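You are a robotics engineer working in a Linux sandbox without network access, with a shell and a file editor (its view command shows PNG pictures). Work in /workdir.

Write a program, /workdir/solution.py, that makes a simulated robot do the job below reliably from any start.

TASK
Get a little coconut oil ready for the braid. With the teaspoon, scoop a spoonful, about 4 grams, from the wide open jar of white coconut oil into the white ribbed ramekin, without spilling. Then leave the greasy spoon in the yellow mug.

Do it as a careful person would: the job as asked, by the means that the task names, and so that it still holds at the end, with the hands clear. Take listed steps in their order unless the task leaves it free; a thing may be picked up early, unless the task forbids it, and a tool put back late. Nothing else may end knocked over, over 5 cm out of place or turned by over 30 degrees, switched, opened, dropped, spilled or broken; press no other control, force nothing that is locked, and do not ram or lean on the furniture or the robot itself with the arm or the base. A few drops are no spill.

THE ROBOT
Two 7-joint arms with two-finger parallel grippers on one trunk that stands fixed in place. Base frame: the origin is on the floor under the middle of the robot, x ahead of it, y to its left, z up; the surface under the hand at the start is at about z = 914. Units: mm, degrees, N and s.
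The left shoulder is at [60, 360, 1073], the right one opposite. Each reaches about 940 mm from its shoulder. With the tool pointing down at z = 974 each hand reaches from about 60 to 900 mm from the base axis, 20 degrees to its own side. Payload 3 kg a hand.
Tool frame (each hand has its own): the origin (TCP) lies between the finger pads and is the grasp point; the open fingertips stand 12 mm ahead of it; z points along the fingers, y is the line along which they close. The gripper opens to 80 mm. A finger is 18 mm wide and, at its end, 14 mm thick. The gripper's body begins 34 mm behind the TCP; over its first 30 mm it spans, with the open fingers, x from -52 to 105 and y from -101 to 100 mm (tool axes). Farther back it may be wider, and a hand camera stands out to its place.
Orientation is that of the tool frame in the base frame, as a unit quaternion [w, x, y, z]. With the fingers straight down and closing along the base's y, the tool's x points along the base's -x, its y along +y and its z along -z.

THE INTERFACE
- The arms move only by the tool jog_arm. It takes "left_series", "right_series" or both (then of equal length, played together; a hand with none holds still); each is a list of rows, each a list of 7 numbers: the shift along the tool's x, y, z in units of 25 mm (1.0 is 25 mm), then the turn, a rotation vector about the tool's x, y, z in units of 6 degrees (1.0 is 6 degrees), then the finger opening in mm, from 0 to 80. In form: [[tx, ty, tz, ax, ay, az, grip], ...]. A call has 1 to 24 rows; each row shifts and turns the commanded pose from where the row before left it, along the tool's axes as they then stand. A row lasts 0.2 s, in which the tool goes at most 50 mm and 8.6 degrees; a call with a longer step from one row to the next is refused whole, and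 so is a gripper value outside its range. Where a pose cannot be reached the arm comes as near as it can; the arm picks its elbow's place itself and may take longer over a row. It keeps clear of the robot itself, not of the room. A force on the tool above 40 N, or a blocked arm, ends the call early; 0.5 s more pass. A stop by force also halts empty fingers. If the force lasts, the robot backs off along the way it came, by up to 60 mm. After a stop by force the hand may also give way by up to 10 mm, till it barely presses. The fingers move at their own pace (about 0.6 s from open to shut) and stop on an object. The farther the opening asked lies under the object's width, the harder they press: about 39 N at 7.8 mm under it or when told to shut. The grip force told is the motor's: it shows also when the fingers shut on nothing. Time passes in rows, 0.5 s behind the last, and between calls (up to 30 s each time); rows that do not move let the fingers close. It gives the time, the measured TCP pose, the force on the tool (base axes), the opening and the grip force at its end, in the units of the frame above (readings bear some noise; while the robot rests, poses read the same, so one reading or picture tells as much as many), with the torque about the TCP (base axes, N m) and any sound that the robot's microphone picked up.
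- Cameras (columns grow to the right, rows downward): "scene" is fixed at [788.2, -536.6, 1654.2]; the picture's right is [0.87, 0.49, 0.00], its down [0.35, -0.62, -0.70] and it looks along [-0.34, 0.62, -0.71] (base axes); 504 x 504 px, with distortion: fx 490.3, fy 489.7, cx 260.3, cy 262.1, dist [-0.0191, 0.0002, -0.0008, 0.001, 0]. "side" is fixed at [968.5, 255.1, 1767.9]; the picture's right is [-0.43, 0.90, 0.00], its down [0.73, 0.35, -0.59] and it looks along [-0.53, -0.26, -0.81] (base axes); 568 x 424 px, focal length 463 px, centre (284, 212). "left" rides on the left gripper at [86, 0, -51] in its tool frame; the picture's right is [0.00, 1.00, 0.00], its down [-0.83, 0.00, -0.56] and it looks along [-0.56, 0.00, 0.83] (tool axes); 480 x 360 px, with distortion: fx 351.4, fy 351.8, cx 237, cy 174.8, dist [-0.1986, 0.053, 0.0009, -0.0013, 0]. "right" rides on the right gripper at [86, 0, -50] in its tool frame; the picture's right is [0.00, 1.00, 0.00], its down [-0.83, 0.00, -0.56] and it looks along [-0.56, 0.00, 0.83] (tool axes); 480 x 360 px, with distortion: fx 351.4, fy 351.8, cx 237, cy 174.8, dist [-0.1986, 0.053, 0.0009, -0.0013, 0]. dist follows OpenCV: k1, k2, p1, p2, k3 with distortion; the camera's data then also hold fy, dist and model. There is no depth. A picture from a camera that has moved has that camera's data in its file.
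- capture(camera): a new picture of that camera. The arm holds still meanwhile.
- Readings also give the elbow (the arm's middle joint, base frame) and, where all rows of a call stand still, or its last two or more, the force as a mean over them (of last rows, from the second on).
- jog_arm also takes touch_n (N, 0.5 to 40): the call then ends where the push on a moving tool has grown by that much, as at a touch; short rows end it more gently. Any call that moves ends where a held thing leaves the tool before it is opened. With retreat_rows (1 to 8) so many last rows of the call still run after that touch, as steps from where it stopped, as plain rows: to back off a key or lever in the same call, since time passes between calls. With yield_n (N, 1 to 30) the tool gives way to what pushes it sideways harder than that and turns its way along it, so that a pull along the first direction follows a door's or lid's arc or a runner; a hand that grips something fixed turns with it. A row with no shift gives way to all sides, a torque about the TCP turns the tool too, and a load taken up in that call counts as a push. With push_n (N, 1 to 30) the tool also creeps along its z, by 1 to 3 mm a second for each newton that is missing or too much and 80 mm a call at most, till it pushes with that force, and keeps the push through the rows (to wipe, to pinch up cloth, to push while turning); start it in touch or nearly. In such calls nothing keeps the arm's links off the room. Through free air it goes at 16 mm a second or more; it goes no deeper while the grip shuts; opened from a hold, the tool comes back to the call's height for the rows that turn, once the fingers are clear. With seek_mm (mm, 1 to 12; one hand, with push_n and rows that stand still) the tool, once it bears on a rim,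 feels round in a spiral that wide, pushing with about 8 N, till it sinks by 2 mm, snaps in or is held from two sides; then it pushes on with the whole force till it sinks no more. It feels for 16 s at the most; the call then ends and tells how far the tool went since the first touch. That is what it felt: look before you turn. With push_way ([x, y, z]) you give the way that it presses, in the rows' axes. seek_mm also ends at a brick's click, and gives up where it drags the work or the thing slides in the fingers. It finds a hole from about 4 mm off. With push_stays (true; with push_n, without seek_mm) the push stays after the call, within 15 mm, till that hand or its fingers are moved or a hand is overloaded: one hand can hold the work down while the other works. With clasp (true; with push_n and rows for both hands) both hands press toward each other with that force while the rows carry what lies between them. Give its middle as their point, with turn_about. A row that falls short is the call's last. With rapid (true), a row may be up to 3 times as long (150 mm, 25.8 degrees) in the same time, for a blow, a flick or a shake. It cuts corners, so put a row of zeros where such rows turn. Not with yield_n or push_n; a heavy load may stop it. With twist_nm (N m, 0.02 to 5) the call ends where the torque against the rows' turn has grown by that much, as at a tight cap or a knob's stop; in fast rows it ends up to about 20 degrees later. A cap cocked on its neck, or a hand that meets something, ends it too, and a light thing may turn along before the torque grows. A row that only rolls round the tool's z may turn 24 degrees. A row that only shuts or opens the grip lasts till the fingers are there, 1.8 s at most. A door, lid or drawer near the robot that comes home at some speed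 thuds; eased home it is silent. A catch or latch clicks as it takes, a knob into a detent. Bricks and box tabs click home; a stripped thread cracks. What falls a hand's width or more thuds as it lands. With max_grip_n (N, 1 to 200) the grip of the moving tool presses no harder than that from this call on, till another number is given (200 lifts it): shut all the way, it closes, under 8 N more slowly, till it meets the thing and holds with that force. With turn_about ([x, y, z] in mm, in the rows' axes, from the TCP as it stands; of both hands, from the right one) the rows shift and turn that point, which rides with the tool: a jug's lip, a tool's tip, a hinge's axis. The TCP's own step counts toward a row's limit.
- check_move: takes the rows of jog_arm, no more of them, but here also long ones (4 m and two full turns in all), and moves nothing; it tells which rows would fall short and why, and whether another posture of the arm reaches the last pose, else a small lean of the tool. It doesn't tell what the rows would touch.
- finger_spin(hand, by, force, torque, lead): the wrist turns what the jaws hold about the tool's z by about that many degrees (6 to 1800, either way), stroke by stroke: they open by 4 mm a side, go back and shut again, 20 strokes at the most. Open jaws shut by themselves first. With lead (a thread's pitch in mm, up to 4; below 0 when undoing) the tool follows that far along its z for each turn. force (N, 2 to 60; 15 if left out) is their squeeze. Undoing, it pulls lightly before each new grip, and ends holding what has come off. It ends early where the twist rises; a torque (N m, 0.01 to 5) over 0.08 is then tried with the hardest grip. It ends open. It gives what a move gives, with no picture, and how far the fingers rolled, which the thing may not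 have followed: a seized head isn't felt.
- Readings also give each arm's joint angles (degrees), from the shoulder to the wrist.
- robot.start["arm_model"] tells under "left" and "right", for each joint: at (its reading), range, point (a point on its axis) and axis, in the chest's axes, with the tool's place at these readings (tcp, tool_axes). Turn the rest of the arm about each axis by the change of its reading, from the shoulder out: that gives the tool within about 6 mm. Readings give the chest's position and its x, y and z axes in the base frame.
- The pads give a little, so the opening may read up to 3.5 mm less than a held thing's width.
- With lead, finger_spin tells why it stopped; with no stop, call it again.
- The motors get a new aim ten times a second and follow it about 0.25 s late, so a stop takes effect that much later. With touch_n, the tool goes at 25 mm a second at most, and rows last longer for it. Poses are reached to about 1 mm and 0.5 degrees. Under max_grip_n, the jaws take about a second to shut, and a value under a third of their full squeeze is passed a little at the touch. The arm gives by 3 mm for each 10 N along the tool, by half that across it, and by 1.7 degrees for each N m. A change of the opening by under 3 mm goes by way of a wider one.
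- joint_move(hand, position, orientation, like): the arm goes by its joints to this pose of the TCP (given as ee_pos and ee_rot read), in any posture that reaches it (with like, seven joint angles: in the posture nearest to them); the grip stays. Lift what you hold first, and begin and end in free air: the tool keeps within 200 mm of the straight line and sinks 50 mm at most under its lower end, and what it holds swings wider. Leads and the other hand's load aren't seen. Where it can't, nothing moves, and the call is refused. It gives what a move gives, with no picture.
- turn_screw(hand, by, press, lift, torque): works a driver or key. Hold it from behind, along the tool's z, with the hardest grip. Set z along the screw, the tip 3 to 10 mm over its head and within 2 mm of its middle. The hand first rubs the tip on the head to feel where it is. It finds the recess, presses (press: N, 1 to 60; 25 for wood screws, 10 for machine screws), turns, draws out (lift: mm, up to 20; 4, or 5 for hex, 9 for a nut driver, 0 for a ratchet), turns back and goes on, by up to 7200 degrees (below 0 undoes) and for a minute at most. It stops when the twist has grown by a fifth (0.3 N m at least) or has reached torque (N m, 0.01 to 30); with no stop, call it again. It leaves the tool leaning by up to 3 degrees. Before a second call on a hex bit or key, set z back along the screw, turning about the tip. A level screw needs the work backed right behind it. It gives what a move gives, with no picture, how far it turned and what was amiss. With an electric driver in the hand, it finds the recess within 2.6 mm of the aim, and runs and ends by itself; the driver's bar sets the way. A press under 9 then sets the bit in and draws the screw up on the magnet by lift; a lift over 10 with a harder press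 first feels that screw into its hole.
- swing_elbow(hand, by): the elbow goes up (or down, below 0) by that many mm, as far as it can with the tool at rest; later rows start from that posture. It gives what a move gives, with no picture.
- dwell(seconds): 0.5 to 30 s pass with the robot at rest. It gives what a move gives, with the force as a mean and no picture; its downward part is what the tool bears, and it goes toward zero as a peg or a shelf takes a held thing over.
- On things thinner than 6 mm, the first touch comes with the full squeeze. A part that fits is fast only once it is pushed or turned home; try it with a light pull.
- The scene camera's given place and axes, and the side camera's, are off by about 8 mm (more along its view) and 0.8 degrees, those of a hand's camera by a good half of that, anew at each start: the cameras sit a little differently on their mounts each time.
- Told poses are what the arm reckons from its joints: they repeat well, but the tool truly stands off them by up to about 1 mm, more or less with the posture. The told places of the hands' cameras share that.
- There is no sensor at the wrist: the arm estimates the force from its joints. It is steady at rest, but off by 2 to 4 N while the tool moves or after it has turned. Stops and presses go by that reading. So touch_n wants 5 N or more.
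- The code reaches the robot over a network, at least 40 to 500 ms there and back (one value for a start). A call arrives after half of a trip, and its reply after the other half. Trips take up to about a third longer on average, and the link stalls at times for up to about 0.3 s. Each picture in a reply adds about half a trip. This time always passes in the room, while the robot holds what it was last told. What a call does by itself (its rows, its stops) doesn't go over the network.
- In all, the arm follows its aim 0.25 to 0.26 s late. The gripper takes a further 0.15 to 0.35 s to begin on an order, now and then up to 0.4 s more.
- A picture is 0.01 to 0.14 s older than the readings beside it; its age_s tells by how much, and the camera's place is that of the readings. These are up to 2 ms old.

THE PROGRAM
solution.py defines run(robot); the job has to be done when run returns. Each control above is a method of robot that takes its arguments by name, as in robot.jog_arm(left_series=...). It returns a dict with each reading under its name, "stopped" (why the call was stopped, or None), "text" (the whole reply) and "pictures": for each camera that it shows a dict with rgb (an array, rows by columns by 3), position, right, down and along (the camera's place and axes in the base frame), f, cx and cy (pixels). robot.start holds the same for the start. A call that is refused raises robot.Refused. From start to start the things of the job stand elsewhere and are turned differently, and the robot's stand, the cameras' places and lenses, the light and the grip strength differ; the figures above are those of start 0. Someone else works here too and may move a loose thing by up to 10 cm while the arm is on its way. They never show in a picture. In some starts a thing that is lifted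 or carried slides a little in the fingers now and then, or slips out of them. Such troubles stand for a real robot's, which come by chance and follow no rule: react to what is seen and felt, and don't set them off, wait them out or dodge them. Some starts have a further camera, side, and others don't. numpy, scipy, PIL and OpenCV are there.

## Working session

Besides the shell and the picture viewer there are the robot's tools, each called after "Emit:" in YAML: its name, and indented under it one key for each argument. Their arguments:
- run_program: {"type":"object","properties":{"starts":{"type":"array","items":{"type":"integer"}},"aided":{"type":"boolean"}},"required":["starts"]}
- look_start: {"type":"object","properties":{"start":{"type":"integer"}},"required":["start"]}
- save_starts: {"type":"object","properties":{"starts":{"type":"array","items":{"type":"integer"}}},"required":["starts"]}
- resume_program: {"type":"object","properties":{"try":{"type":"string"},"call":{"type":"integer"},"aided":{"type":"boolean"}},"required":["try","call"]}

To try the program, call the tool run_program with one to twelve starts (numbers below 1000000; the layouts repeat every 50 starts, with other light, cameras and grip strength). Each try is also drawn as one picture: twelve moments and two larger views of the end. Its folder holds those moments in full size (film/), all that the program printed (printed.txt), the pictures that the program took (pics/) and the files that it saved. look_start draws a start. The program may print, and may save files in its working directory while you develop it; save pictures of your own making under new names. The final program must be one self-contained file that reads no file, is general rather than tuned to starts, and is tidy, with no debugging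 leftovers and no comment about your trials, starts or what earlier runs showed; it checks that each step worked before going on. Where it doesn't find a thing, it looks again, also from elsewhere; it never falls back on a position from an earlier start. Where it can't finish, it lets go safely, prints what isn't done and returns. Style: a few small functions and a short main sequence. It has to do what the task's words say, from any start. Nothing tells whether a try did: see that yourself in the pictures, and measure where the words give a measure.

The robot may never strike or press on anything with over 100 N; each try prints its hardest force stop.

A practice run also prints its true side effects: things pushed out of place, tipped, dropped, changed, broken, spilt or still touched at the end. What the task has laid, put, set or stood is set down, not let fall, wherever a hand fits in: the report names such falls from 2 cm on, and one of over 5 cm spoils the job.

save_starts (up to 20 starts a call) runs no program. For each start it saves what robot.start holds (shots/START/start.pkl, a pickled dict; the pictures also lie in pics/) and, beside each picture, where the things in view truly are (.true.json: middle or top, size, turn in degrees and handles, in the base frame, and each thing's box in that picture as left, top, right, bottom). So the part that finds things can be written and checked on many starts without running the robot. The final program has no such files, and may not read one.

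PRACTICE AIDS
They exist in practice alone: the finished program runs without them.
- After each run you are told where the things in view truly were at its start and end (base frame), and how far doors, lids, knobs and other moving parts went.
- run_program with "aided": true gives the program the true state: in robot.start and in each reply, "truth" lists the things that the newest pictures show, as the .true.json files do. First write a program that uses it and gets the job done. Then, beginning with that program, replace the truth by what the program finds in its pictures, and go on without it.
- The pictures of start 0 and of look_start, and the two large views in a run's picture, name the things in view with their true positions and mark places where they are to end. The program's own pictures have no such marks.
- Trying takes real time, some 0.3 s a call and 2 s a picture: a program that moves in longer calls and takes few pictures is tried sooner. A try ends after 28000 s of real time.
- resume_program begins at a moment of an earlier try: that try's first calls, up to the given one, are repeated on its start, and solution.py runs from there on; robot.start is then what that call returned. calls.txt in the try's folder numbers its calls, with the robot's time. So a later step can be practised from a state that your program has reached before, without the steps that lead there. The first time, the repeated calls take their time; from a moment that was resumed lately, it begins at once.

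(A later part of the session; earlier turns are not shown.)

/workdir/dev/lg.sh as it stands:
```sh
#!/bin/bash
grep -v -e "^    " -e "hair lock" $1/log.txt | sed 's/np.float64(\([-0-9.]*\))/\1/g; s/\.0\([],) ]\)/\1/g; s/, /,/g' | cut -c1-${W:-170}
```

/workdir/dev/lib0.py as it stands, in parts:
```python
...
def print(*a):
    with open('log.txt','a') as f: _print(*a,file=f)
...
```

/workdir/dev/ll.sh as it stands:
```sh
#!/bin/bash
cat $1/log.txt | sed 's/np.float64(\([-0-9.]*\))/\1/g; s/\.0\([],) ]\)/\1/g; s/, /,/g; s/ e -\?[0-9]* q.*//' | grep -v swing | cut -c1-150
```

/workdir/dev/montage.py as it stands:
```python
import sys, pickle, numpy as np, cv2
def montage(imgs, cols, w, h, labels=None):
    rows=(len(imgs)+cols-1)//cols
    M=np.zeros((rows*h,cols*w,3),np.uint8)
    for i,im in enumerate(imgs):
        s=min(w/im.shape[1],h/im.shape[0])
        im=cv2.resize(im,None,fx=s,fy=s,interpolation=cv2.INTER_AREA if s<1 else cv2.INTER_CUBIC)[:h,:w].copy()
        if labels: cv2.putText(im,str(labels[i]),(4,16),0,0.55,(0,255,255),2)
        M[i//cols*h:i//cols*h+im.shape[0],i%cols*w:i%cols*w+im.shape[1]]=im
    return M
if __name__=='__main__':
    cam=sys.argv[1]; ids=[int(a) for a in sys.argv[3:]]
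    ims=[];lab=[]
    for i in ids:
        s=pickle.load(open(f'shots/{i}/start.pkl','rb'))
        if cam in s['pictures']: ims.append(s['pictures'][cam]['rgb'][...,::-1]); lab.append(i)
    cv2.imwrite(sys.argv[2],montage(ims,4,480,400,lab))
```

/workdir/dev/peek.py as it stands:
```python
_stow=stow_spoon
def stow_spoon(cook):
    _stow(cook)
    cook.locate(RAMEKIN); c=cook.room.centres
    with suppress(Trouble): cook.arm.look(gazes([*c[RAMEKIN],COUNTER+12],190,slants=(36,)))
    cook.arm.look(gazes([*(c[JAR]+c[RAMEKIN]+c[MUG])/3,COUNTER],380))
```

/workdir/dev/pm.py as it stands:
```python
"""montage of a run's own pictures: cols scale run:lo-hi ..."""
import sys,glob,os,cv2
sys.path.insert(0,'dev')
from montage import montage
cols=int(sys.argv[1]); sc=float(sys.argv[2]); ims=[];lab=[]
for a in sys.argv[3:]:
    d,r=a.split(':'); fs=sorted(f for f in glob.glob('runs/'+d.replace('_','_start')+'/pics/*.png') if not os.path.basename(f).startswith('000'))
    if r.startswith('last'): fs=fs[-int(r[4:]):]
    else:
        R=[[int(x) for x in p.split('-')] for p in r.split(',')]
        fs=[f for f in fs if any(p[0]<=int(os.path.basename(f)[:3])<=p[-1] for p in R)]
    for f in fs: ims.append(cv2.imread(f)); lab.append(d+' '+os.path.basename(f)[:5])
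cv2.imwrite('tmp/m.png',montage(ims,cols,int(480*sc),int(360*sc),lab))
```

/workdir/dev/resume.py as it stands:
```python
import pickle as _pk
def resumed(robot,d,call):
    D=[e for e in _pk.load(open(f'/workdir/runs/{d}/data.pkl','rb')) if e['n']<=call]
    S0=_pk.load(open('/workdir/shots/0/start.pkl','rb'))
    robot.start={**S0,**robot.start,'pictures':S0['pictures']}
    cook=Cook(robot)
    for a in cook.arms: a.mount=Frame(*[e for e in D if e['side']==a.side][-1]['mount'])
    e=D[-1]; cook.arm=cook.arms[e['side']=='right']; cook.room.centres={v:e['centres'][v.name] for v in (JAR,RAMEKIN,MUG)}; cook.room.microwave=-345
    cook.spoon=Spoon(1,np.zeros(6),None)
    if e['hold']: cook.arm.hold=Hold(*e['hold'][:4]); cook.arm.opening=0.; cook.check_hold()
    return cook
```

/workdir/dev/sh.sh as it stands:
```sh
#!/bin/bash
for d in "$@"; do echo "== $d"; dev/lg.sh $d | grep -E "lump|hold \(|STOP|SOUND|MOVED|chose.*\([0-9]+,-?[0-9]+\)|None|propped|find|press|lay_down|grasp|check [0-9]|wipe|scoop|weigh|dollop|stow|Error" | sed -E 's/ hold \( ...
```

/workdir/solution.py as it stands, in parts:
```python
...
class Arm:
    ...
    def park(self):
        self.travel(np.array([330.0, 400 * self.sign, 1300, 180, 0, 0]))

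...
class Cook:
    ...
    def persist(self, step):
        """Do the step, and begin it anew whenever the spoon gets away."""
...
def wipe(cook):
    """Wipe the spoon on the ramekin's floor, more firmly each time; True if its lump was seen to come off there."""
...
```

Emit:
run_program:
  starts: [20,70,71,73,74,77]
  aided: true

```text
start 20: the program ran to its end; ended at 197 s after 104 calls; force stops 0; side effects: none; picture: runs/049_start20/film.png
truly, at the start (base frame, mm): teaspoon middle [613.0, 227.0, 921.0], turned -98.0 degrees; coconut oil jar middle [453.0, -52.0, 954.0], turned -31.0 degrees; oil dish middle [681.0, 37.0, 937.0], turned -103.0 degrees; mug middle [702.0, -264.0, 961.0], turned -109.0 degrees; potato key middle [524.0, -348.0, 1092.0], slid to -0.0 (shut 0.0, open 2.0); popcorn key middle [545.0, -348.0, 1092.0], slid to -0.0 (shut 0.0, open 2.0); pizza key middle [503.0, -348.0, 1092.0], slid to -0.0 (shut 0.0, open 2.0); plate key middle [524.0, -348.0, 1078.0], slid to -0.0 (shut 0.0, open 2.0); drink key middle [545.0, -348.0, 1078.0], slid to -0.0 (shut 0.0, open 2.0); veg key middle [503.0, -348.0, 1078.0], slid to -0.0 (shut 0.0, open 2.0); soften key middle [524.0, -348.0, 1064.0], slid to -0.0 (shut 0.0, open 2.0); reheat key middle [545.0, -348.0, 1064.0], slid to -0.0 (shut 0.0, open 2.0); melt key middle [502.0, -348.0, 1064.0], slid to -0.0 (shut 0.0, open 2.0); thirty second key middle [524.0, -348.0, 1050.0], slid to -0.0 (shut 0.0, open 2.0); ten second key middle [545.0, -348.0, 1050.0], slid to -0.0 (shut 0.0, open 2.0); one minute key middle [502.0, -348.0, 1050.0], slid to -0.0 (shut 0.0, open 2.0)
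truly, at the end (base frame, mm): teaspoon middle [718.0, -261.0, 982.0], turned 128.0 degrees; coconut oil jar middle [453.0, -52.0, 954.0], turned -31.0 degrees; oil dish middle [681.0, 37.0, 937.0], turned -103.0 degrees; mug middle [702.0, -264.0, 961.0], turned -109.0 degrees; pizza key middle [503.0, -348.0, 1092.0], slid to -0.0 (shut 0.0, open 2.0); veg key middle [503.0, -348.0, 1078.0], slid to -0.0 (shut 0.0, open 2.0); potato key middle [524.0, -348.0, 1092.0], slid to -0.0 (shut 0.0, open 2.0); melt key middle [502.0, -348.0, 1064.0], slid to -0.0 (shut 0.0, open 2.0); plate key middle [524.0, -348.0, 1078.0], slid to -0.0 (shut 0.0, open 2.0); popcorn key middle [545.0, -348.0, 1092.0], slid to -0.0 (shut 0.0, open 2.0); one minute key middle [502.0, -348.0, 1050.0], slid to -0.0 (shut 0.0, open 2.0); soften key middle [524.0, -348.0, 1064.0], slid to -0.0 (shut 0.0, open 2.0); drink key middle [545.0, -348.0, 1078.0], slid to -0.0 (shut 0.0, open 2.0); thirty second key middle [524.0, -348.0, 1050.0], slid to -0.0 (shut 0.0, open 2.0); reheat key middle [545.0, -348.0, 1064.0], slid to -0.0 (shut 0.0, open 2.0); ten second key middle [545.0, -348.0, 1050.0], slid to -0.0 (shut 0.0, open 2.0)
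truly, parts that move: potato key slides from 0 (shut) to 2 (open) mm: -0 at the start, -0 to -0 on the way, -0 at the end; popcorn key slides from 0 (shut) to 2 (open) mm: -0 at the start, -0 to -0 on the way, -0 at the end; pizza key slides from 0 (shut) to 2 (open) mm: -0 at the start, -0 to -0 on the way, -0 at the end; plate key slides from 0 (shut) to 2 (open) mm: -0 at the start, -0 to -0 on the way, -0 at the end; drink key slides from 0 (shut) to 2 (open) mm: -0 at the start, -0 to -0 on the way, -0 at the end; veg key slides from 0 (shut) to 2 (open) mm: -0 at the start, -0 to -0 on the way, -0 at the end; soften key slides from 0 (shut) to 2 (open) mm: -0 at the start, -0 to -0 on the way, -0 at the end; reheat key slides from 0 (shut) to 2 (open) mm: -0 at the start, -0 to -0 on the way, -0 at the end
The spoon carries about 4.4 g of oil.
Done: a spoonful of oil in the ramekin.
Done: the spoon in the mug.

start 70: the program ran to its end; ended at 228 s after 112 calls; force stops 0; side effects: none; picture: runs/049_start70/film.png
truly, at the start (base frame, mm): teaspoon middle [613.0, 227.0, 921.0], turned -98.0 degrees; coconut oil jar middle [453.0, -52.0, 954.0], turned -31.0 degrees; oil dish middle [681.0, 37.0, 937.0], turned -103.0 degrees; mug middle [702.0, -264.0, 961.0], turned -109.0 degrees; popcorn key middle [545.0, -348.0, 1092.0], slid to -0.0 (shut 0.0, open 2.0); potato key middle [524.0, -348.0, 1092.0], slid to -0.0 (shut 0.0, open 2.0); drink key middle [545.0, -348.0, 1078.0], slid to -0.0 (shut 0.0, open 2.0); plate key middle [524.0, -348.0, 1078.0], slid to -0.0 (shut 0.0, open 2.0); reheat key middle [545.0, -348.0, 1064.0], slid to -0.0 (shut 0.0, open 2.0); soften key middle [524.0, -348.0, 1064.0], slid to -0.0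 (shut 0.0, open 2.0); ten second key middle [545.0, -348.0, 1050.0], slid to -0.0 (shut 0.0, open 2.0); thirty second key middle [524.0, -348.0, 1050.0], slid to -0.0 (shut 0.0, open 2.0); one key middle [545.0, -348.0, 1030.0], slid to -0.0 (shut 0.0, open 2.0); two key middle [523.0, -348.0, 1030.0], slid to -0.0 (shut 0.0, open 2.0); four key middle [544.0, -348.0, 1016.0], slid to -0.0 (shut 0.0, open 2.0); five key middle [523.0, -348.0, 1016.0], slid to -0.0 (shut 0.0, open 2.0)
truly, at the end (base frame, mm): teaspoon middle [716.0, -259.0, 981.0], turned 129.0 degrees; coconut oil jar middle [453.0, -52.0, 954.0], turned -31.0 degrees; oil dish middle [681.0, 37.0, 937.0], turned -103.0 degrees; mug middle [702.0, -264.0, 961.0], turned -109.0 degrees; pizza key middle [503.0, -348.0, 1092.0], slid to -0.0 (shut 0.0, open 2.0); veg key middle [503.0, -348.0, 1078.0], slid to -0.0 (shut 0.0, open 2.0); potato key middle [524.0, -348.0, 1092.0], slid to -0.0 (shut 0.0, open 2.0); melt key middle [502.0, -348.0, 1064.0], slid to -0.0 (shut 0.0, open 2.0); plate key middle [524.0, -348.0, 1078.0], slid to -0.0 (shut 0.0, open 2.0); popcorn key middle [545.0, -348.0, 1092.0], slid to -0.0 (shut 0.0, open 2.0); one minute key middle [502.0, -348.0, 1050.0], slid to -0.0 (shut 0.0, open 2.0); soften key middle [524.0, -348.0, 1064.0], slid to -0.0 (shut 0.0, open 2.0); drink key middle [545.0, -348.0, 1078.0], slid to -0.0 (shut 0.0, open 2.0); thirty second key middle [524.0, -348.0, 1050.0], slid to -0.0 (shut 0.0, open 2.0); reheat key middle [545.0, -348.0, 1064.0], slid to -0.0 (shut 0.0, open 2.0); ten second key middle [545.0, -348.0, 1050.0], slid to -0.0 (shut 0.0, open 2.0)
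truly, parts that move: popcorn key slides from 0 (shut) to 2 (open) mm: -0 at the start, -0 to -0 on the way, -0 at the end; potato key slides from 0 (shut) to 2 (open) mm: -0 at the start, -0 to -0 on the way, -0 at the end; drink key slides from 0 (shut) to 2 (open) mm: -0 at the start, -0 to -0 on the way, -0 at the end; plate key slides from 0 (shut) to 2 (open) mm: -0 at the start, -0 to -0 on the way, -0 at the end; reheat key slides from 0 (shut) to 2 (open) mm: -0 at the start, -0 to -0 on the way, -0 at the end; soften key slides from 0 (shut) to 2 (open) mm: -0 at the start, -0 to -0 on the way, -0 at the end; ten second key slides from 0 (shut) to 2 (open) mm: -0 at the start, -0 to -0 on the way, -0 at the end; thirty second key slides from 0 (shut) to 2 (open) mm: -0 at the start, -0 to -0 on the way, -0 at the end
The spoon carries about 4.4 g of oil.
Done: a spoonful of oil in the ramekin.
Done: the spoon in the mug.

start 71: the program ran to its end; ended at 148 s after 74 calls; force stops 0; side effects: none; picture: runs/049_start71/film.png
truly, at the start (base frame, mm): teaspoon middle [522.0, 104.0, 921.0], turned -174.0 degrees; coconut oil jar middle [573.0, -223.0, 954.0], turned 110.0 degrees; oil dish middle [668.0, -86.0, 937.0], turned -118.0 degrees; mug middle [799.0, -349.0, 961.0], turned 38.0 degrees; pizza key middle [553.0, -448.0, 1092.0], slid to -0.0 (shut 0.0, open 2.0); potato key middle [574.0, -448.0, 1092.0], slid to -0.0 (shut 0.0, open 2.0); veg key middle [553.0, -448.0, 1078.0], slid to -0.0 (shut 0.0, open 2.0); plate key middle [574.0, -448.0, 1078.0], slid to -0.0 (shut 0.0, open 2.0); popcorn key middle [595.0, -448.0, 1092.0], slid to -0.0 (shut 0.0, open 2.0); melt key middle [552.0, -448.0, 1064.0],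 slid to -0.0 (shut 0.0, open 2.0); drink key middle [595.0, -448.0, 1078.0], slid to -0.0 (shut 0.0, open 2.0); soften key middle [574.0, -448.0, 1064.0], slid to -0.0 (shut 0.0, open 2.0); one minute key middle [552.0, -448.0, 1050.0], slid to -0.0 (shut 0.0, open 2.0); reheat key middle [595.0, -448.0, 1064.0], slid to -0.0 (shut 0.0, open 2.0); thirty second key middle [574.0, -448.0, 1050.0], slid to -0.0 (shut 0.0, open 2.0); three key middle [552.0, -448.0, 1030.0], slid to -0.0 (shut 0.0, open 2.0)
truly, at the end (base frame, mm): teaspoon middle [790.0, -372.0, 980.0], turned 120.0 degrees; coconut oil jar middle [573.0, -223.0, 954.0], turned 110.0 degrees; oil dish middle [668.0, -86.0, 937.0], turned -118.0 degrees; mug middle [799.0, -349.0, 961.0], turned 38.0 degrees; pizza key middle [553.0, -448.0, 1092.0], slid to -0.0 (shut 0.0, open 2.0); veg key middle [553.0, -448.0, 1078.0], slid to -0.0 (shut 0.0, open 2.0); potato key middle [574.0, -448.0, 1092.0], slid to -0.0 (shut 0.0, open 2.0); melt key middle [552.0, -448.0, 1064.0], slid to -0.0 (shut 0.0, open 2.0); popcorn key middle [595.0, -448.0, 1092.0], slid to -0.0 (shut 0.0, open 2.0); drink key middle [595.0, -448.0, 1078.0], slid to -0.0 (shut 0.0, open 2.0); start key middle [552.0, -448.0, 985.0], slid to -0.0 (shut 0.0, open 2.0); stop key middle [594.0, -448.0, 985.0], slid to -0.0 (shut 0.0, open 2.0); door release button middle [573.0, -446.0, 956.0], slid to -0.0 (shut 0.0, open 5.0)
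truly, parts that move: pizza key slides from 0 (shut) to 2 (open) mm: -0 at the start, -0 to -0 on the way, -0 at the end; potato key slides from 0 (shut) to 2 (open) mm: -0 at the start, -0 to -0 on the way, -0 at the end; veg key slides from 0 (shut) to 2 (open) mm: -0 at the start, -0 to -0 on the way, -0 at the end; plate key slides from 0 (shut) to 2 (open) mm: -0 at the start, -0 to -0 on the way, -0 at the end; popcorn key slides from 0 (shut) to 2 (open) mm: -0 at the start, -0 to -0 on the way, -0 at the end; melt key slides from 0 (shut) to 2 (open) mm: -0 at the start, -0 to -0 on the way, -0 at the end; drink key slides from 0 (shut) to 2 (open) mm: -0 at the start, -0 to -0 on the way, -0 at the end; soften key slides from 0 (shut) to 2 (open) mm: -0 at the start, -0 to -0 on the way, -0 at the end
The spoon carries about 3.9 g of oil.
Done: a spoonful of oil in the ramekin.
Done: the spoon in the mug.

start 73: the program ran to its end; ended at 281 s after 167 calls; force stops 0; side effects: none; picture: runs/049_start73/film.png
truly, at the start (base frame, mm): teaspoon middle [630.0, 474.0, 921.0], turned 148.0 degrees; coconut oil jar middle [574.0, 44.0, 954.0], turned -18.0 degrees; oil dish middle [714.0, 3.0, 937.0], turned 50.0 degrees; mug middle [715.0, -265.0, 961.0], turned 77.0 degrees; popcorn key middle [545.0, -348.0, 1092.0], slid to -0.0 (shut 0.0, open 2.0); drink key middle [545.0, -348.0, 1078.0], slid to -0.0 (shut 0.0, open 2.0); reheat key middle [545.0, -348.0, 1064.0], slid to -0.0 (shut 0.0, open 2.0); ten second key middle [545.0, -348.0, 1050.0], slid to -0.0 (shut 0.0, open 2.0); one key middle [545.0, -348.0, 1030.0], slid to -0.0 (shut 0.0, open 2.0); microwave door middle [750.0, -361.0, 1055.0], turned to -0.0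 degrees (shut 0.0, open 100.0); four key middle [544.0, -348.0, 1016.0], slid to -0.0 (shut 0.0, open 2.0); seven key middle [544.0, -348.0, 1000.0], slid to -0.0 (shut 0.0, open 2.0); stop key middle [544.0, -348.0, 985.0], slid to -0.0 (shut 0.0, open 2.0); door release button middle [523.0, -346.0, 956.0], slid to -0.0 (shut 0.0, open 5.0); microwave middle [709.0, -519.0, 1049.0], turned 180.0 degrees
truly, at the end (base frame, mm): teaspoon middle [716.0, -298.0, 982.0], turned 107.0 degrees; coconut oil jar middle [574.0, 44.0, 954.0], turned -18.0 degrees; oil dish middle [714.0, 3.0, 937.0], turned 50.0 degrees; mug middle [715.0, -265.0, 961.0], turned 77.0 degrees; harbour picture middle [413.0, -737.0, 1355.0], turned 180.0 degrees; door release button middle [523.0, -346.0, 956.0], slid to -0.0 (shut 0.0, open 5.0); microwave middle [709.0, -519.0, 1049.0], turned 180.0 degrees
truly, parts that move: popcorn key slides from 0 (shut) to 2 (open) mm: -0 at the start, -0 to -0 on the way, -0 at the end; drink key slides from 0 (shut) to 2 (open) mm: -0 at the start, -0 to -0 on the way, -0 at the end; reheat key slides from 0 (shut) to 2 (open) mm: -0 at the start, -0 to -0 on the way, -0 at the end; ten second key slides from 0 (shut) to 2 (open) mm: -0 at the start, -0 to -0 on the way, -0 at the end; one key slides from 0 (shut) to 2 (open) mm: -0 at the start, -0 to -0 on the way, -0 at the end; microwave door turns from 0 (shut) to 100 (open) degrees: -0 at the start, -0 to -0 on the way, -0 at the end; four key slides from 0 (shut) to 2 (open) mm: -0 at the start, -0 to -0 on the way, -0 at the end; seven key slides from 0 (shut) to 2 (open) mm: -0 at the start, -0 to -0 on the way, -0 at the end
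The spoon carries about 4.1 g of oil.
Done: a spoonful of oil in the ramekin.
Done: the spoon in the mug.

start 74: the program ran to its end; ended at 163 s after 75 calls; force stops 0; side effects: none; picture: runs/049_start74/film.png
truly, at the start (base frame, mm): teaspoon middle [501.0, -3.0, 921.0], turned 123.0 degrees; coconut oil jar middle [537.0, -162.0, 954.0], turned 179.0 degrees; oil dish middle [669.0, -49.0, 937.0], turned -10.0 degrees; mug middle [587.0, -291.0, 961.0], turned 2.0 degrees; pizza key middle [503.0, -448.0, 1092.0], slid to -0.0 (shut 0.0, open 2.0); potato key middle [524.0, -448.0, 1092.0], slid to -0.0 (shut 0.0, open 2.0); popcorn key middle [545.0, -448.0, 1092.0], slid to -0.0 (shut 0.0, open 2.0); veg key middle [503.0, -448.0, 1078.0], slid to -0.0 (shut 0.0, open 2.0); plate key middle [524.0, -448.0, 1078.0], slid to -0.0 (shut 0.0, open 2.0); drink key middle [545.0, -448.0, 1078.0], slid to -0.0 (shut 0.0, open 2.0); melt key middle [502.0, -448.0, 1064.0], slid to -0.0 (shut 0.0, open 2.0); soften key middle [524.0, -448.0, 1064.0], slid to -0.0 (shut 0.0, open 2.0); reheat key middle [545.0, -448.0, 1064.0], slid to -0.0 (shut 0.0, open 2.0); one minute key middle [502.0, -448.0, 1050.0], slid to -0.0 (shut 0.0, open 2.0); thirty second key middle [524.0, -448.0, 1050.0], slid to -0.0 (shut 0.0, open 2.0); ten second key middle [545.0, -448.0, 1050.0], slid to -0.0 (shut 0.0, open 2.0)
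truly, at the end (base frame, mm): teaspoon middle [578.0, -301.0, 980.0], turned 139.0 degrees; coconut oil jar middle [537.0, -162.0, 954.0], turned 179.0 degrees; oil dish middle [669.0, -49.0, 937.0], turned -10.0 degrees; mug middle [587.0, -291.0, 961.0], turned 2.0 degrees; pizza key middle [503.0, -448.0, 1092.0], slid to -0.0 (shut 0.0, open 2.0); veg key middle [503.0, -448.0, 1078.0], slid to -0.0 (shut 0.0, open 2.0); potato key middle [524.0, -448.0, 1092.0], slid to -0.0 (shut 0.0, open 2.0); melt key middle [502.0, -448.0, 1064.0], slid to -0.0 (shut 0.0, open 2.0); plate key middle [524.0, -448.0, 1078.0], slid to -0.0 (shut 0.0, open 2.0); popcorn key middle [545.0, -448.0, 1092.0], slid to -0.0 (shut 0.0, open 2.0); one minute key middle [502.0, -448.0, 1050.0], slid to -0.0 (shut 0.0, open 2.0); soften key middle [524.0, -448.0, 1064.0], slid to -0.0 (shut 0.0, open 2.0); drink key middle [545.0, -448.0, 1078.0], slid to -0.0 (shut 0.0, open 2.0); thirty second key middle [524.0, -448.0, 1050.0], slid to -0.0 (shut 0.0, open 2.0); reheat key middle [545.0, -448.0, 1064.0], slid to -0.0 (shut 0.0, open 2.0); three key middle [502.0, -448.0, 1030.0], slid to -0.0 (shut 0.0, open 2.0)
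truly, parts that move: pizza key slides from 0 (shut) to 2 (open) mm: -0 at the start, -0 to -0 on the way, -0 at the end; potato key slides from 0 (shut) to 2 (open) mm: -0 at the start, -0 to -0 on the way, -0 at the end; popcorn key slides from 0 (shut) to 2 (open) mm: -0 at the start, -0 to -0 on the way, -0 at the end; veg key slides from 0 (shut) to 2 (open) mm: -0 at the start, -0 to -0 on the way, -0 at the end; plate key slides from 0 (shut) to 2 (open) mm: -0 at the start, -0 to -0 on the way, -0 at the end; drink key slides from 0 (shut) to 2 (open) mm: -0 at the start, -0 to -0 on the way, -0 at the end; melt key slides from 0 (shut) to 2 (open) mm: -0 at the start, -0 to -0 on the way, -0 at the end; soften key slides from 0 (shut) to 2 (open) mm: -0 at the start, -0 to -0 on the way, -0 at the end
The spoon carries about 4.2 g of oil.
Done: a spoonful of oil in the ramekin.
Done: the spoon in the mug.

start 77: the program ran to its end; ended at 233 s after 110 calls; force stops 0; side effects: none; picture: runs/049_start77/film.png
truly, at the start (base frame, mm): teaspoon middle [486.0, 349.0, 921.0], turned 94.0 degrees; coconut oil jar middle [592.0, -162.0, 954.0], turned -6.0 degrees; oil dish middle [676.0, 55.0, 937.0], turned -31.0 degrees; mug middle [742.0, -104.0, 961.0], turned 47.0 degrees; popcorn key middle [545.0, -348.0, 1092.0], slid to -0.0 (shut 0.0, open 2.0); potato key middle [524.0, -348.0, 1092.0], slid to -0.0 (shut 0.0, open 2.0); pizza key middle [503.0, -348.0, 1092.0], slid to -0.0 (shut 0.0, open 2.0); drink key middle [545.0, -348.0, 1078.0], slid to -0.0 (shut 0.0, open 2.0); plate key middle [524.0, -348.0, 1078.0], slid to -0.0 (shut 0.0, open 2.0); veg key middle [503.0, -348.0, 1078.0], slid to -0.0 (shut 0.0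, open 2.0); reheat key middle [545.0, -348.0, 1064.0], slid to -0.0 (shut 0.0, open 2.0); soften key middle [524.0, -348.0, 1064.0], slid to -0.0 (shut 0.0, open 2.0); melt key middle [502.0, -348.0, 1064.0], slid to -0.0 (shut 0.0, open 2.0); ten second key middle [545.0, -348.0, 1050.0], slid to -0.0 (shut 0.0, open 2.0); thirty second key middle [524.0, -348.0, 1050.0], slid to -0.0 (shut 0.0, open 2.0); one minute key middle [502.0, -348.0, 1050.0], slid to -0.0 (shut 0.0, open 2.0)
truly, at the end (base frame, mm): teaspoon middle [741.0, -125.0, 980.0], turned 152.0 degrees; coconut oil jar middle [592.0, -162.0, 954.0], turned -6.0 degrees; oil dish middle [676.0, 55.0, 937.0], turned -31.0 degrees; mug middle [742.0, -104.0, 961.0], turned 47.0 degrees; pizza key middle [503.0, -348.0, 1092.0], slid to -0.0 (shut 0.0, open 2.0); veg key middle [503.0, -348.0, 1078.0], slid to -0.0 (shut 0.0, open 2.0); potato key middle [524.0, -348.0, 1092.0], slid to -0.0 (shut 0.0, open 2.0); melt key middle [502.0, -348.0, 1064.0], slid to -0.0 (shut 0.0, open 2.0); plate key middle [524.0, -348.0, 1078.0], slid to -0.0 (shut 0.0, open 2.0); popcorn key middle [545.0, -348.0, 1092.0], slid to -0.0 (shut 0.0, open 2.0); one minute key middle [502.0, -348.0, 1050.0], slid to -0.0 (shut 0.0, open 2.0); soften key middle [524.0, -348.0, 1064.0], slid to -0.0 (shut 0.0, open 2.0); drink key middle [545.0, -348.0, 1078.0], slid to -0.0 (shut 0.0, open 2.0); thirty second key middle [524.0, -348.0, 1050.0], slid to -0.0 (shut 0.0, open 2.0); reheat key middle [545.0, -348.0, 1064.0], slid to -0.0 (shut 0.0, open 2.0); ten second key middle [545.0, -348.0, 1050.0], slid to -0.0 (shut 0.0, open 2.0)
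truly, parts that move: popcorn key slides from 0 (shut) to 2 (open) mm: -0 at the start, -0 to -0 on the way, -0 at the end; potato key slides from 0 (shut) to 2 (open) mm: -0 at the start, -0 to -0 on the way, -0 at the end; pizza key slides from 0 (shut) to 2 (open) mm: -0 at the start, -0 to -0 on the way, -0 at the end; drink key slides from 0 (shut) to 2 (open) mm: -0 at the start, -0 to -0 on the way, -0 at the end; plate key slides from 0 (shut) to 2 (open) mm: -0 at the start, -0 to -0 on the way, -0 at the end; veg key slides from 0 (shut) to 2 (open) mm: -0 at the start, -0 to -0 on the way, -0 at the end; reheat key slides from 0 (shut) to 2 (open) mm: -0 at the start, -0 to -0 on the way, -0 at the end; soften key slides from 0 (shut) to 2 (open) mm: -0 at the start, -0 to -0 on the way, -0 at the end
The spoon carries about 4.3 g of oil.
Done: a spoonful of oil in the ramekin.
Done: the spoon in the mug.
```

```bash
cd /workdir; dev/sh.sh runs/049*; python dev/pm.py 4 1 $(for k in 20 70 71 73 74 77; do echo 049_$k:last2; done)
```

```text
== runs/049_start20
S0.8 |grasp left@21 |lay_down right@29 |grasp right@35 |scoop@45 h-15/35 (160,0)e5 h-11/40 L7.22(0.71) h-11/39 (160,0)e2 h-11/41 L12.27(0.66) |wipe@65 h-11/38 L10.17(0.65) (120,0)e63 h-9/37 L0(0.17) |stow_spoon@76 h-9/37 (130,0)e138 P0.54 
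== runs/049_start70
S0.76 |grasp left@21 |lay_down right@29 |grasp right@35 |find_spoon@42 S0.91 S0.91 |grasp right@50 |press_level (-12,7.86,35,0)@55 STOP 60 stopped in row 3 (right hand): the force on the tool |scoop@65 h-13/34 (160,0)e6 h-13/36 L12.22(0.64) |wipe@75 h-13/34 L10.71(0.64) (120,0)e68 h-13/28 L0(0.15) |stow_spoon@86 h-13/28 (130,0)e175 P0.58 
== runs/049_start71
S0.58 |grasp right@20 |scoop@28 h-13/34 (260,0)e0 h-13/36 L11.14(0.58) |wipe@38 h-13/34 L10.75(0.67) (270,0)e0 h-12/29 L0(0.12) |stow_spoon@50 h-13/29 (120,0)e125 P0.61 
== runs/049_start73
S0.83 |grasp left@21 |lay_down right@29 STOP 31 stopped in row 8 (left hand): the held thing left th |find_spoon@33 S0.88 S0.91 |grasp left@39 |press_level (-12,7.86,35,0)@44 STOP 47 stopped in row 3 (left hand): the force on the tool  |lay_down right@52 |grasp right@58 |scoop@69 STOP 72 stopped in row 8 (right hand): the held thing left t |find_spoon@74 S0.93 S0.94 |grasp left@81 |press_level (-12,5.93,18,0)@86 STOP 89 stopped in row 3 (left hand): the force on the tool  |lay_down right@94 |grasp right@100 |scoop@109 h-13/35 (150,0)e7 h-13/36 L9.35(0.67) h-13/35 (150,0)e7 h-13/37 L11.53(0.63) |wipe@129 h-13/35 L12.23(0.57) (300,0)e44 h-8/36 L0(0.27) |stow_spoon@143 h-7/37 (110,0)e188 P0.58 
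== runs/049_start74
S0.67 |grasp right@20 |scoop@31 h-13/35 (140,0)e4 h-13/35 L11.86(0.58) |wipe@42 h-13/33 L11.3(0.64) (140,0)e29 h-13/29 L0(0.11) |stow_spoon@53 h-13/28 (140,0)e118 P0.63 
== runs/049_start77
S0.88 |grasp left@21 |find_spoon@28 S0.89 S0.91 |grasp left@34 |press_level (-12,7.86,35,0)@39 STOP 42 stopped in row 3 (left hand): the force on the tool  |lay_down right@47 |grasp right@53 |scoop@63 h-13/33 (160,0)e67 h-13/34 L12.11(0.64) |wipe@74 h-13/34 L11.57(0.6) (120,0)e85 h-12/29 L0(0.16) |stow_spoon@85 h-12/28 (150,0)e93 P0.54 
```

View /workdir/tmp/m.png

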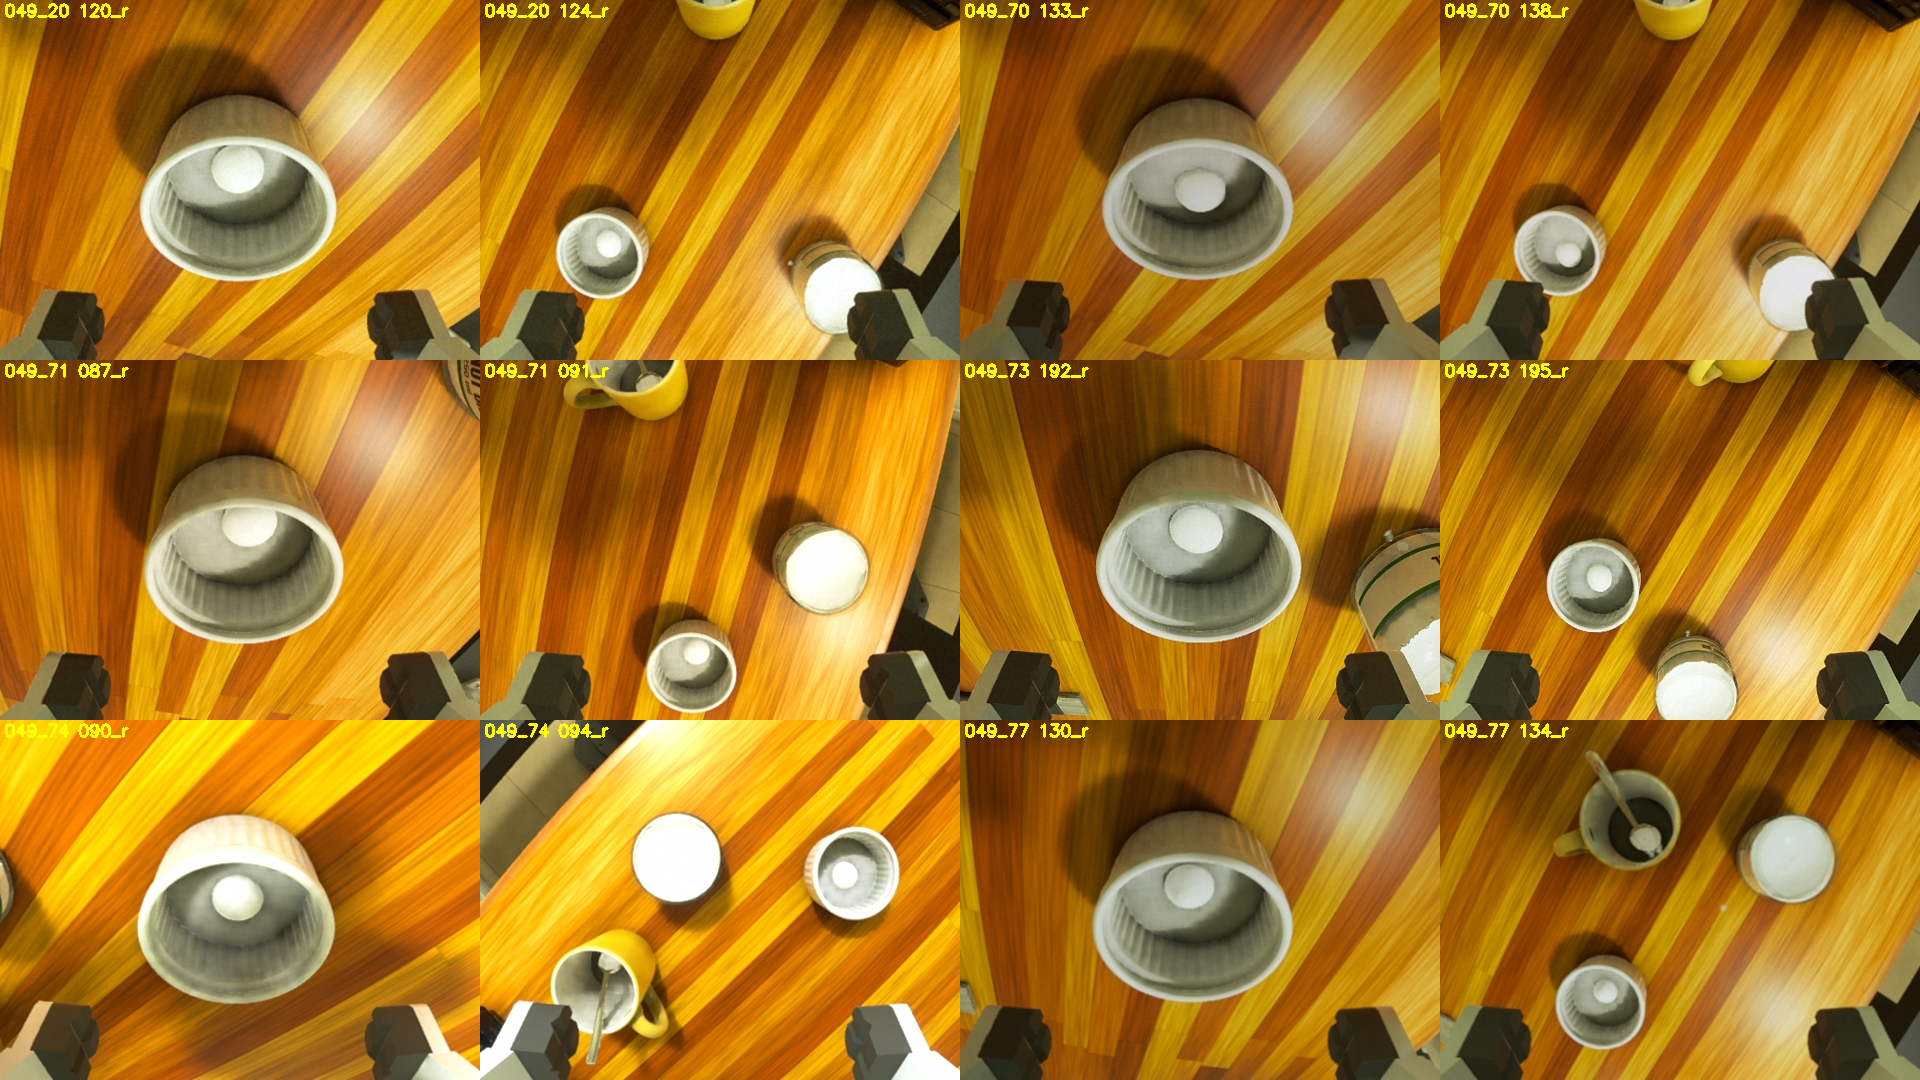

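```bash
cd /workdir && cat > dev/r5.py <<'E'
def run(robot):
    cook=resumed(robot,'048_start20',81); cook.room.microwave=-346; cook.greasy=True
    print('wiped',wipe(cook))
    cook.persist(stow_spoon); cook.arm.park()
E
cat src/*.py dev/resume.py dev/r5.py dev/peek.py dev/dbg1.py > solution.py; sed -n 78,86p runs/048_start20/calls.txt
```

```text
78 130.9 s check_move
79 135.3 s jog_arm
80 135.3 s capture
81 135.6 s capture
82 137.0 s check_move
83 138.3 s jog_arm
84 143.3 s jog_arm
85 148.1 s jog_arm
86 152.8 s jog_arm
```

Emit:
resume_program:
  try: "048_start20"
  call: 79
  aided: true

```text
start 20: the program crashed; ended at 373 s after 121 calls; force stops 0; side effects: none; picture: runs/050_start20/film.png
truly, at the start (base frame, mm): teaspoon middle [613.0, 227.0, 921.0], turned -98.0 degrees; coconut oil jar middle [453.0, -52.0, 954.0], turned -31.0 degrees; oil dish middle [681.0, 37.0, 937.0], turned -103.0 degrees; mug middle [702.0, -264.0, 961.0], turned -109.0 degrees; potato key middle [524.0, -348.0, 1092.0], slid to -0.0 (shut 0.0, open 2.0); popcorn key middle [545.0, -348.0, 1092.0], slid to -0.0 (shut 0.0, open 2.0); pizza key middle [503.0, -348.0, 1092.0], slid to -0.0 (shut 0.0, open 2.0); plate key middle [524.0, -348.0, 1078.0], slid to -0.0 (shut 0.0, open 2.0); drink key middle [545.0, -348.0, 1078.0], slid to -0.0 (shut 0.0, open 2.0); veg key middle [503.0, -348.0, 1078.0], slid to -0.0 (shut 0.0, open 2.0); soften key middle [524.0, -348.0, 1064.0], slid to -0.0 (shut 0.0, open 2.0); reheat key middle [545.0, -348.0, 1064.0], slid to -0.0 (shut 0.0, open 2.0); melt key middle [502.0, -348.0, 1064.0], slid to -0.0 (shut 0.0, open 2.0); thirty second key middle [524.0, -348.0, 1050.0], slid to -0.0 (shut 0.0,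 open 2.0); ten second key middle [545.0, -348.0, 1050.0], slid to -0.0 (shut 0.0, open 2.0); one minute key middle [502.0, -348.0, 1050.0], slid to -0.0 (shut 0.0, open 2.0)
truly, at the end (base frame, mm): teaspoon middle [707.0, -255.0, 980.0], turned 144.0 degrees; coconut oil jar middle [453.0, -52.0, 954.0], turned -31.0 degrees; oil dish middle [681.0, 37.0, 937.0], turned -103.0 degrees; mug middle [698.0, -261.0, 961.0], turned -108.0 degrees; popcorn key middle [545.0, -348.0, 1092.0], slid to -0.0 (shut 0.0, open 2.0); potato key middle [524.0, -348.0, 1092.0], slid to -0.0 (shut 0.0, open 2.0); pizza key middle [503.0, -348.0, 1092.0], slid to -0.0 (shut 0.0, open 2.0); drink key middle [545.0, -348.0, 1078.0], slid to -0.0 (shut 0.0, open 2.0); plate key middle [524.0, -348.0, 1078.0], slid to -0.0 (shut 0.0, open 2.0); veg key middle [503.0, -348.0, 1078.0], slid to -0.0 (shut 0.0, open 2.0); reheat key middle [545.0, -348.0, 1064.0], slid to -0.0 (shut 0.0, open 2.0); soften key middle [524.0, -348.0, 1064.0], slid to -0.0 (shut 0.0, open 2.0); melt key middle [502.0, -348.0, 1064.0], slid to -0.0 (shut 0.0, open 2.0); ten second key middle [545.0, -348.0, 1050.0], slid to -0.0 (shut 0.0, open 2.0); thirty second key middle [524.0, -348.0, 1050.0], slid to -0.0 (shut 0.0, open 2.0); one minute key middle [502.0, -348.0, 1050.0], slid to -0.0 (shut 0.0, open 2.0)
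truly, parts that move: potato key slides from 0 (shut) to 2 (open) mm: -0 at the start, -0 to -0 on the way, -0 at the end; popcorn key slides from 0 (shut) to 2 (open) mm: -0 at the start, -0 to -0 on the way, -0 at the end; pizza key slides from 0 (shut) to 2 (open) mm: -0 at the start, -0 to -0 on the way, -0 at the end; plate key slides from 0 (shut) to 2 (open) mm: -0 at the start, -0 to -0 on the way, -0 at the end; drink key slides from 0 (shut) to 2 (open) mm: -0 at the start, -0 to -0 on the way, -0 at the end; veg key slides from 0 (shut) to 2 (open) mm: -0 at the start, -0 to -0 on the way, -0 at the end; soften key slides from 0 (shut) to 2 (open) mm: -0 at the start, -0 to -0 on the way, -0 at the end; reheat key slides from 0 (shut) to 2 (open) mm: -0 at the start, -0 to -0 on the way, -0 at the end
wiped True
Traceback (most recent call last):
  File "solution.py", line 1081, in run
    try: _run(Spy(robot))
         ~~~~^^^^^^^^^^^^
  File "solution.py", line 988, in run
    cook.persist(stow_spoon); cook.arm.park()
    ~~~~~~~~~~~~^^^^^^^^^^^^
  File "solution.py", line 822, in persist
    self.find_spoon()
    ~~~~~~~~~~~~~~~^^
  File "solution.py", line 1059, in g
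    try: return f(*a,**k)
                ~^^^^^^^^
  File "solution.py", line 672, in find_spoon
    self.survey()
    ~~~~~~~~~~~^^
  File "solution.py", line 1059, in g
    try: return f(*a,**k)
                ~^^^^^^^^
  File "solution.py", line 642, in survey
    raise Trouble("the spoon, the jar, the ramekin and the mug are not all to be seen")
<run_path>.Trouble: the spoon, the jar, the ramekin and the mug are not all to be seen
```

```bash
cd /workdir && cat dev/build.sh && wc -l src/*.py && dev/ll.sh runs/050_start20 | tail -60
```

```text
#!/bin/bash
cd /workdir; if [ "$1" = final ]; then cat src/*.py > solution.py; else cat src/*.py dev/peek.py dev/dbg1.py > solution.py; fi
   55 src/a_head.py
   94 src/b_geom.py
  213 src/c_arm.py
  249 src/d_see.py
  266 src/e_job.py
   96 src/f_main.py
  973 total
    74 r 291 11 [481,-136,1286] [145,-24] w 80 F [-1,0,1]
    77 r 292.6 4 [603,-130,1267] [170,-9] w 80 F [1,0,1]
    80 r 294.5 6 [549,-201,1276] [-145,-14] w 80 F [3,-1,1]
 align [0.2,-0.85,-0.13] [86.3,1.4,-44.3]
 vessel jar [455.2,-51.5] match 0.61 err [2.2,0.5]
 vessel ramekin [682.5,36] match 0.77 err [1.5,-1]
 vessel mug [701.2,-243.3] match 0.69 err [-2.5,0.1]
 spoon (0.3,[397.1,-149.1,914,84,0,0],None) mid [397.1,-149.1,921] true [707,-255,980] yaw 144 tilt 95
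    82 r 315.6 9 [329,-400,1301] [-180,0] w 80 F [0,0,3]
    84 l 318.3 10 [481,176,1286] [-145,-24] w 80 F [-2,2,1]
    87 l 320.1 4 [603,169,1267] [-170,-9] w 80 F [-2,1,0]
    90 l 322.2 6 [548,240,1277] [145,-14] w 80 F [0,-1,0]
 align [-0.17,-0.52,0.02] [91.1,-1.3,-52.2]
    92 l 328.1 8 [330,400,1299] [-180,0] w 80 F [0,1,0]
    94 r 331.6 14 [480,-46,1286] [145,-24] w 80 F [-2,1,2]
    97 r 333.3 5 [547,-32,1241] [170,1] w 80 F [0,2,1]
    100 r 335.4 7 [548,-109,1277] [-145,-14] w 80 F [2,-2,4]
 align [-0.02,0.75,-0.26] [85.7,1,-45.4]
 vessel jar [452.2,-50.5] match 0.79 err [-0.8,1.5]
 vessel ramekin [680,37.3] match 0.87 err [-1,0.3]
 vessel mug [696.7,-240.7] match 0.48 err [-7,2.7]
 spoon (0.3,[838.3,-388.4,914,320,0,0],None) mid [838.3,-388.4,921] true [707,-255,980] yaw 144 tilt 95
    102 r 354.5 11 [329,-400,1300] [180,0] w 80 F [2,-1,3]
    104 l 356.5 6 [482,357,1286] [-145,-24] w 80 F [-1,1,2]
    107 l 358.1 4 [603,350,1267] [-170,-9] w 80 F [-1,2,0]
    110 l 360 6 [548,420,1278] [145,-14] w 80 F [0,-1,0]
 align [0.15,0.55,0.03] [90.6,-1.1,-53.1]
    112 l 366.7 8 [330,399,1300] [-180,0] w 80 F [0,2,0]
    114 r 369.3 9 [481,-226,1286] [145,-24] w 80 F [-1,0,0]
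    117 r 370.9 4 [603,-220,1266] [170,-9] w 80 F [0,-2,2]
    120 r 373 6 [548,-291,1276] [-145,-14] w 80 F [0,0,4]
 align [-0.08,0.4,0.23] [85.4,1.3,-46]
 vessel jar [451,-51] match 0.36 err [-2,1]
 vessel ramekin [732,-249] match 0.39 err [51,-286]
 vessel mug [652,-15.7] match 0.2 err [-51.7,227.7]
 spoon (0.23,[389.6,-232.8,914,85,0,0],None) mid [389.6,-232.8,921] true [707,-255,980] yaw 144 tilt 95
Traceback (most recent call last):
  File "solution.py",line 1081,in run
    try: _run(Spy(robot))
         ~~~~^^^^^^^^^^^^
  File "solution.py",line 988,in run
    cook.persist(stow_spoon); cook.arm.park()
    ~~~~~~~~~~~~^^^^^^^^^^^^
  File "solution.py",line 822,in persist
    self.find_spoon()
    ~~~~~~~~~~~~~~~^^
  File "solution.py",line 1059,in g
    try: return f(*a,**k)
                ~^^^^^^^^
  File "solution.py",line 672,in find_spoon
    self.survey()
    ~~~~~~~~~~~^^
  File "solution.py",line 1059,in g
    try: return f(*a,**k)
                ~^^^^^^^^
  File "solution.py",line 642,in survey
    raise Trouble("the spoon,the jar,the ramekin and the mug are not all to be seen")
<run_path>.Trouble: the spoon,the jar,the ramekin and the mug are not all to be seen

END 373 true [707,-255,980] yaw 144 tilt 95
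```

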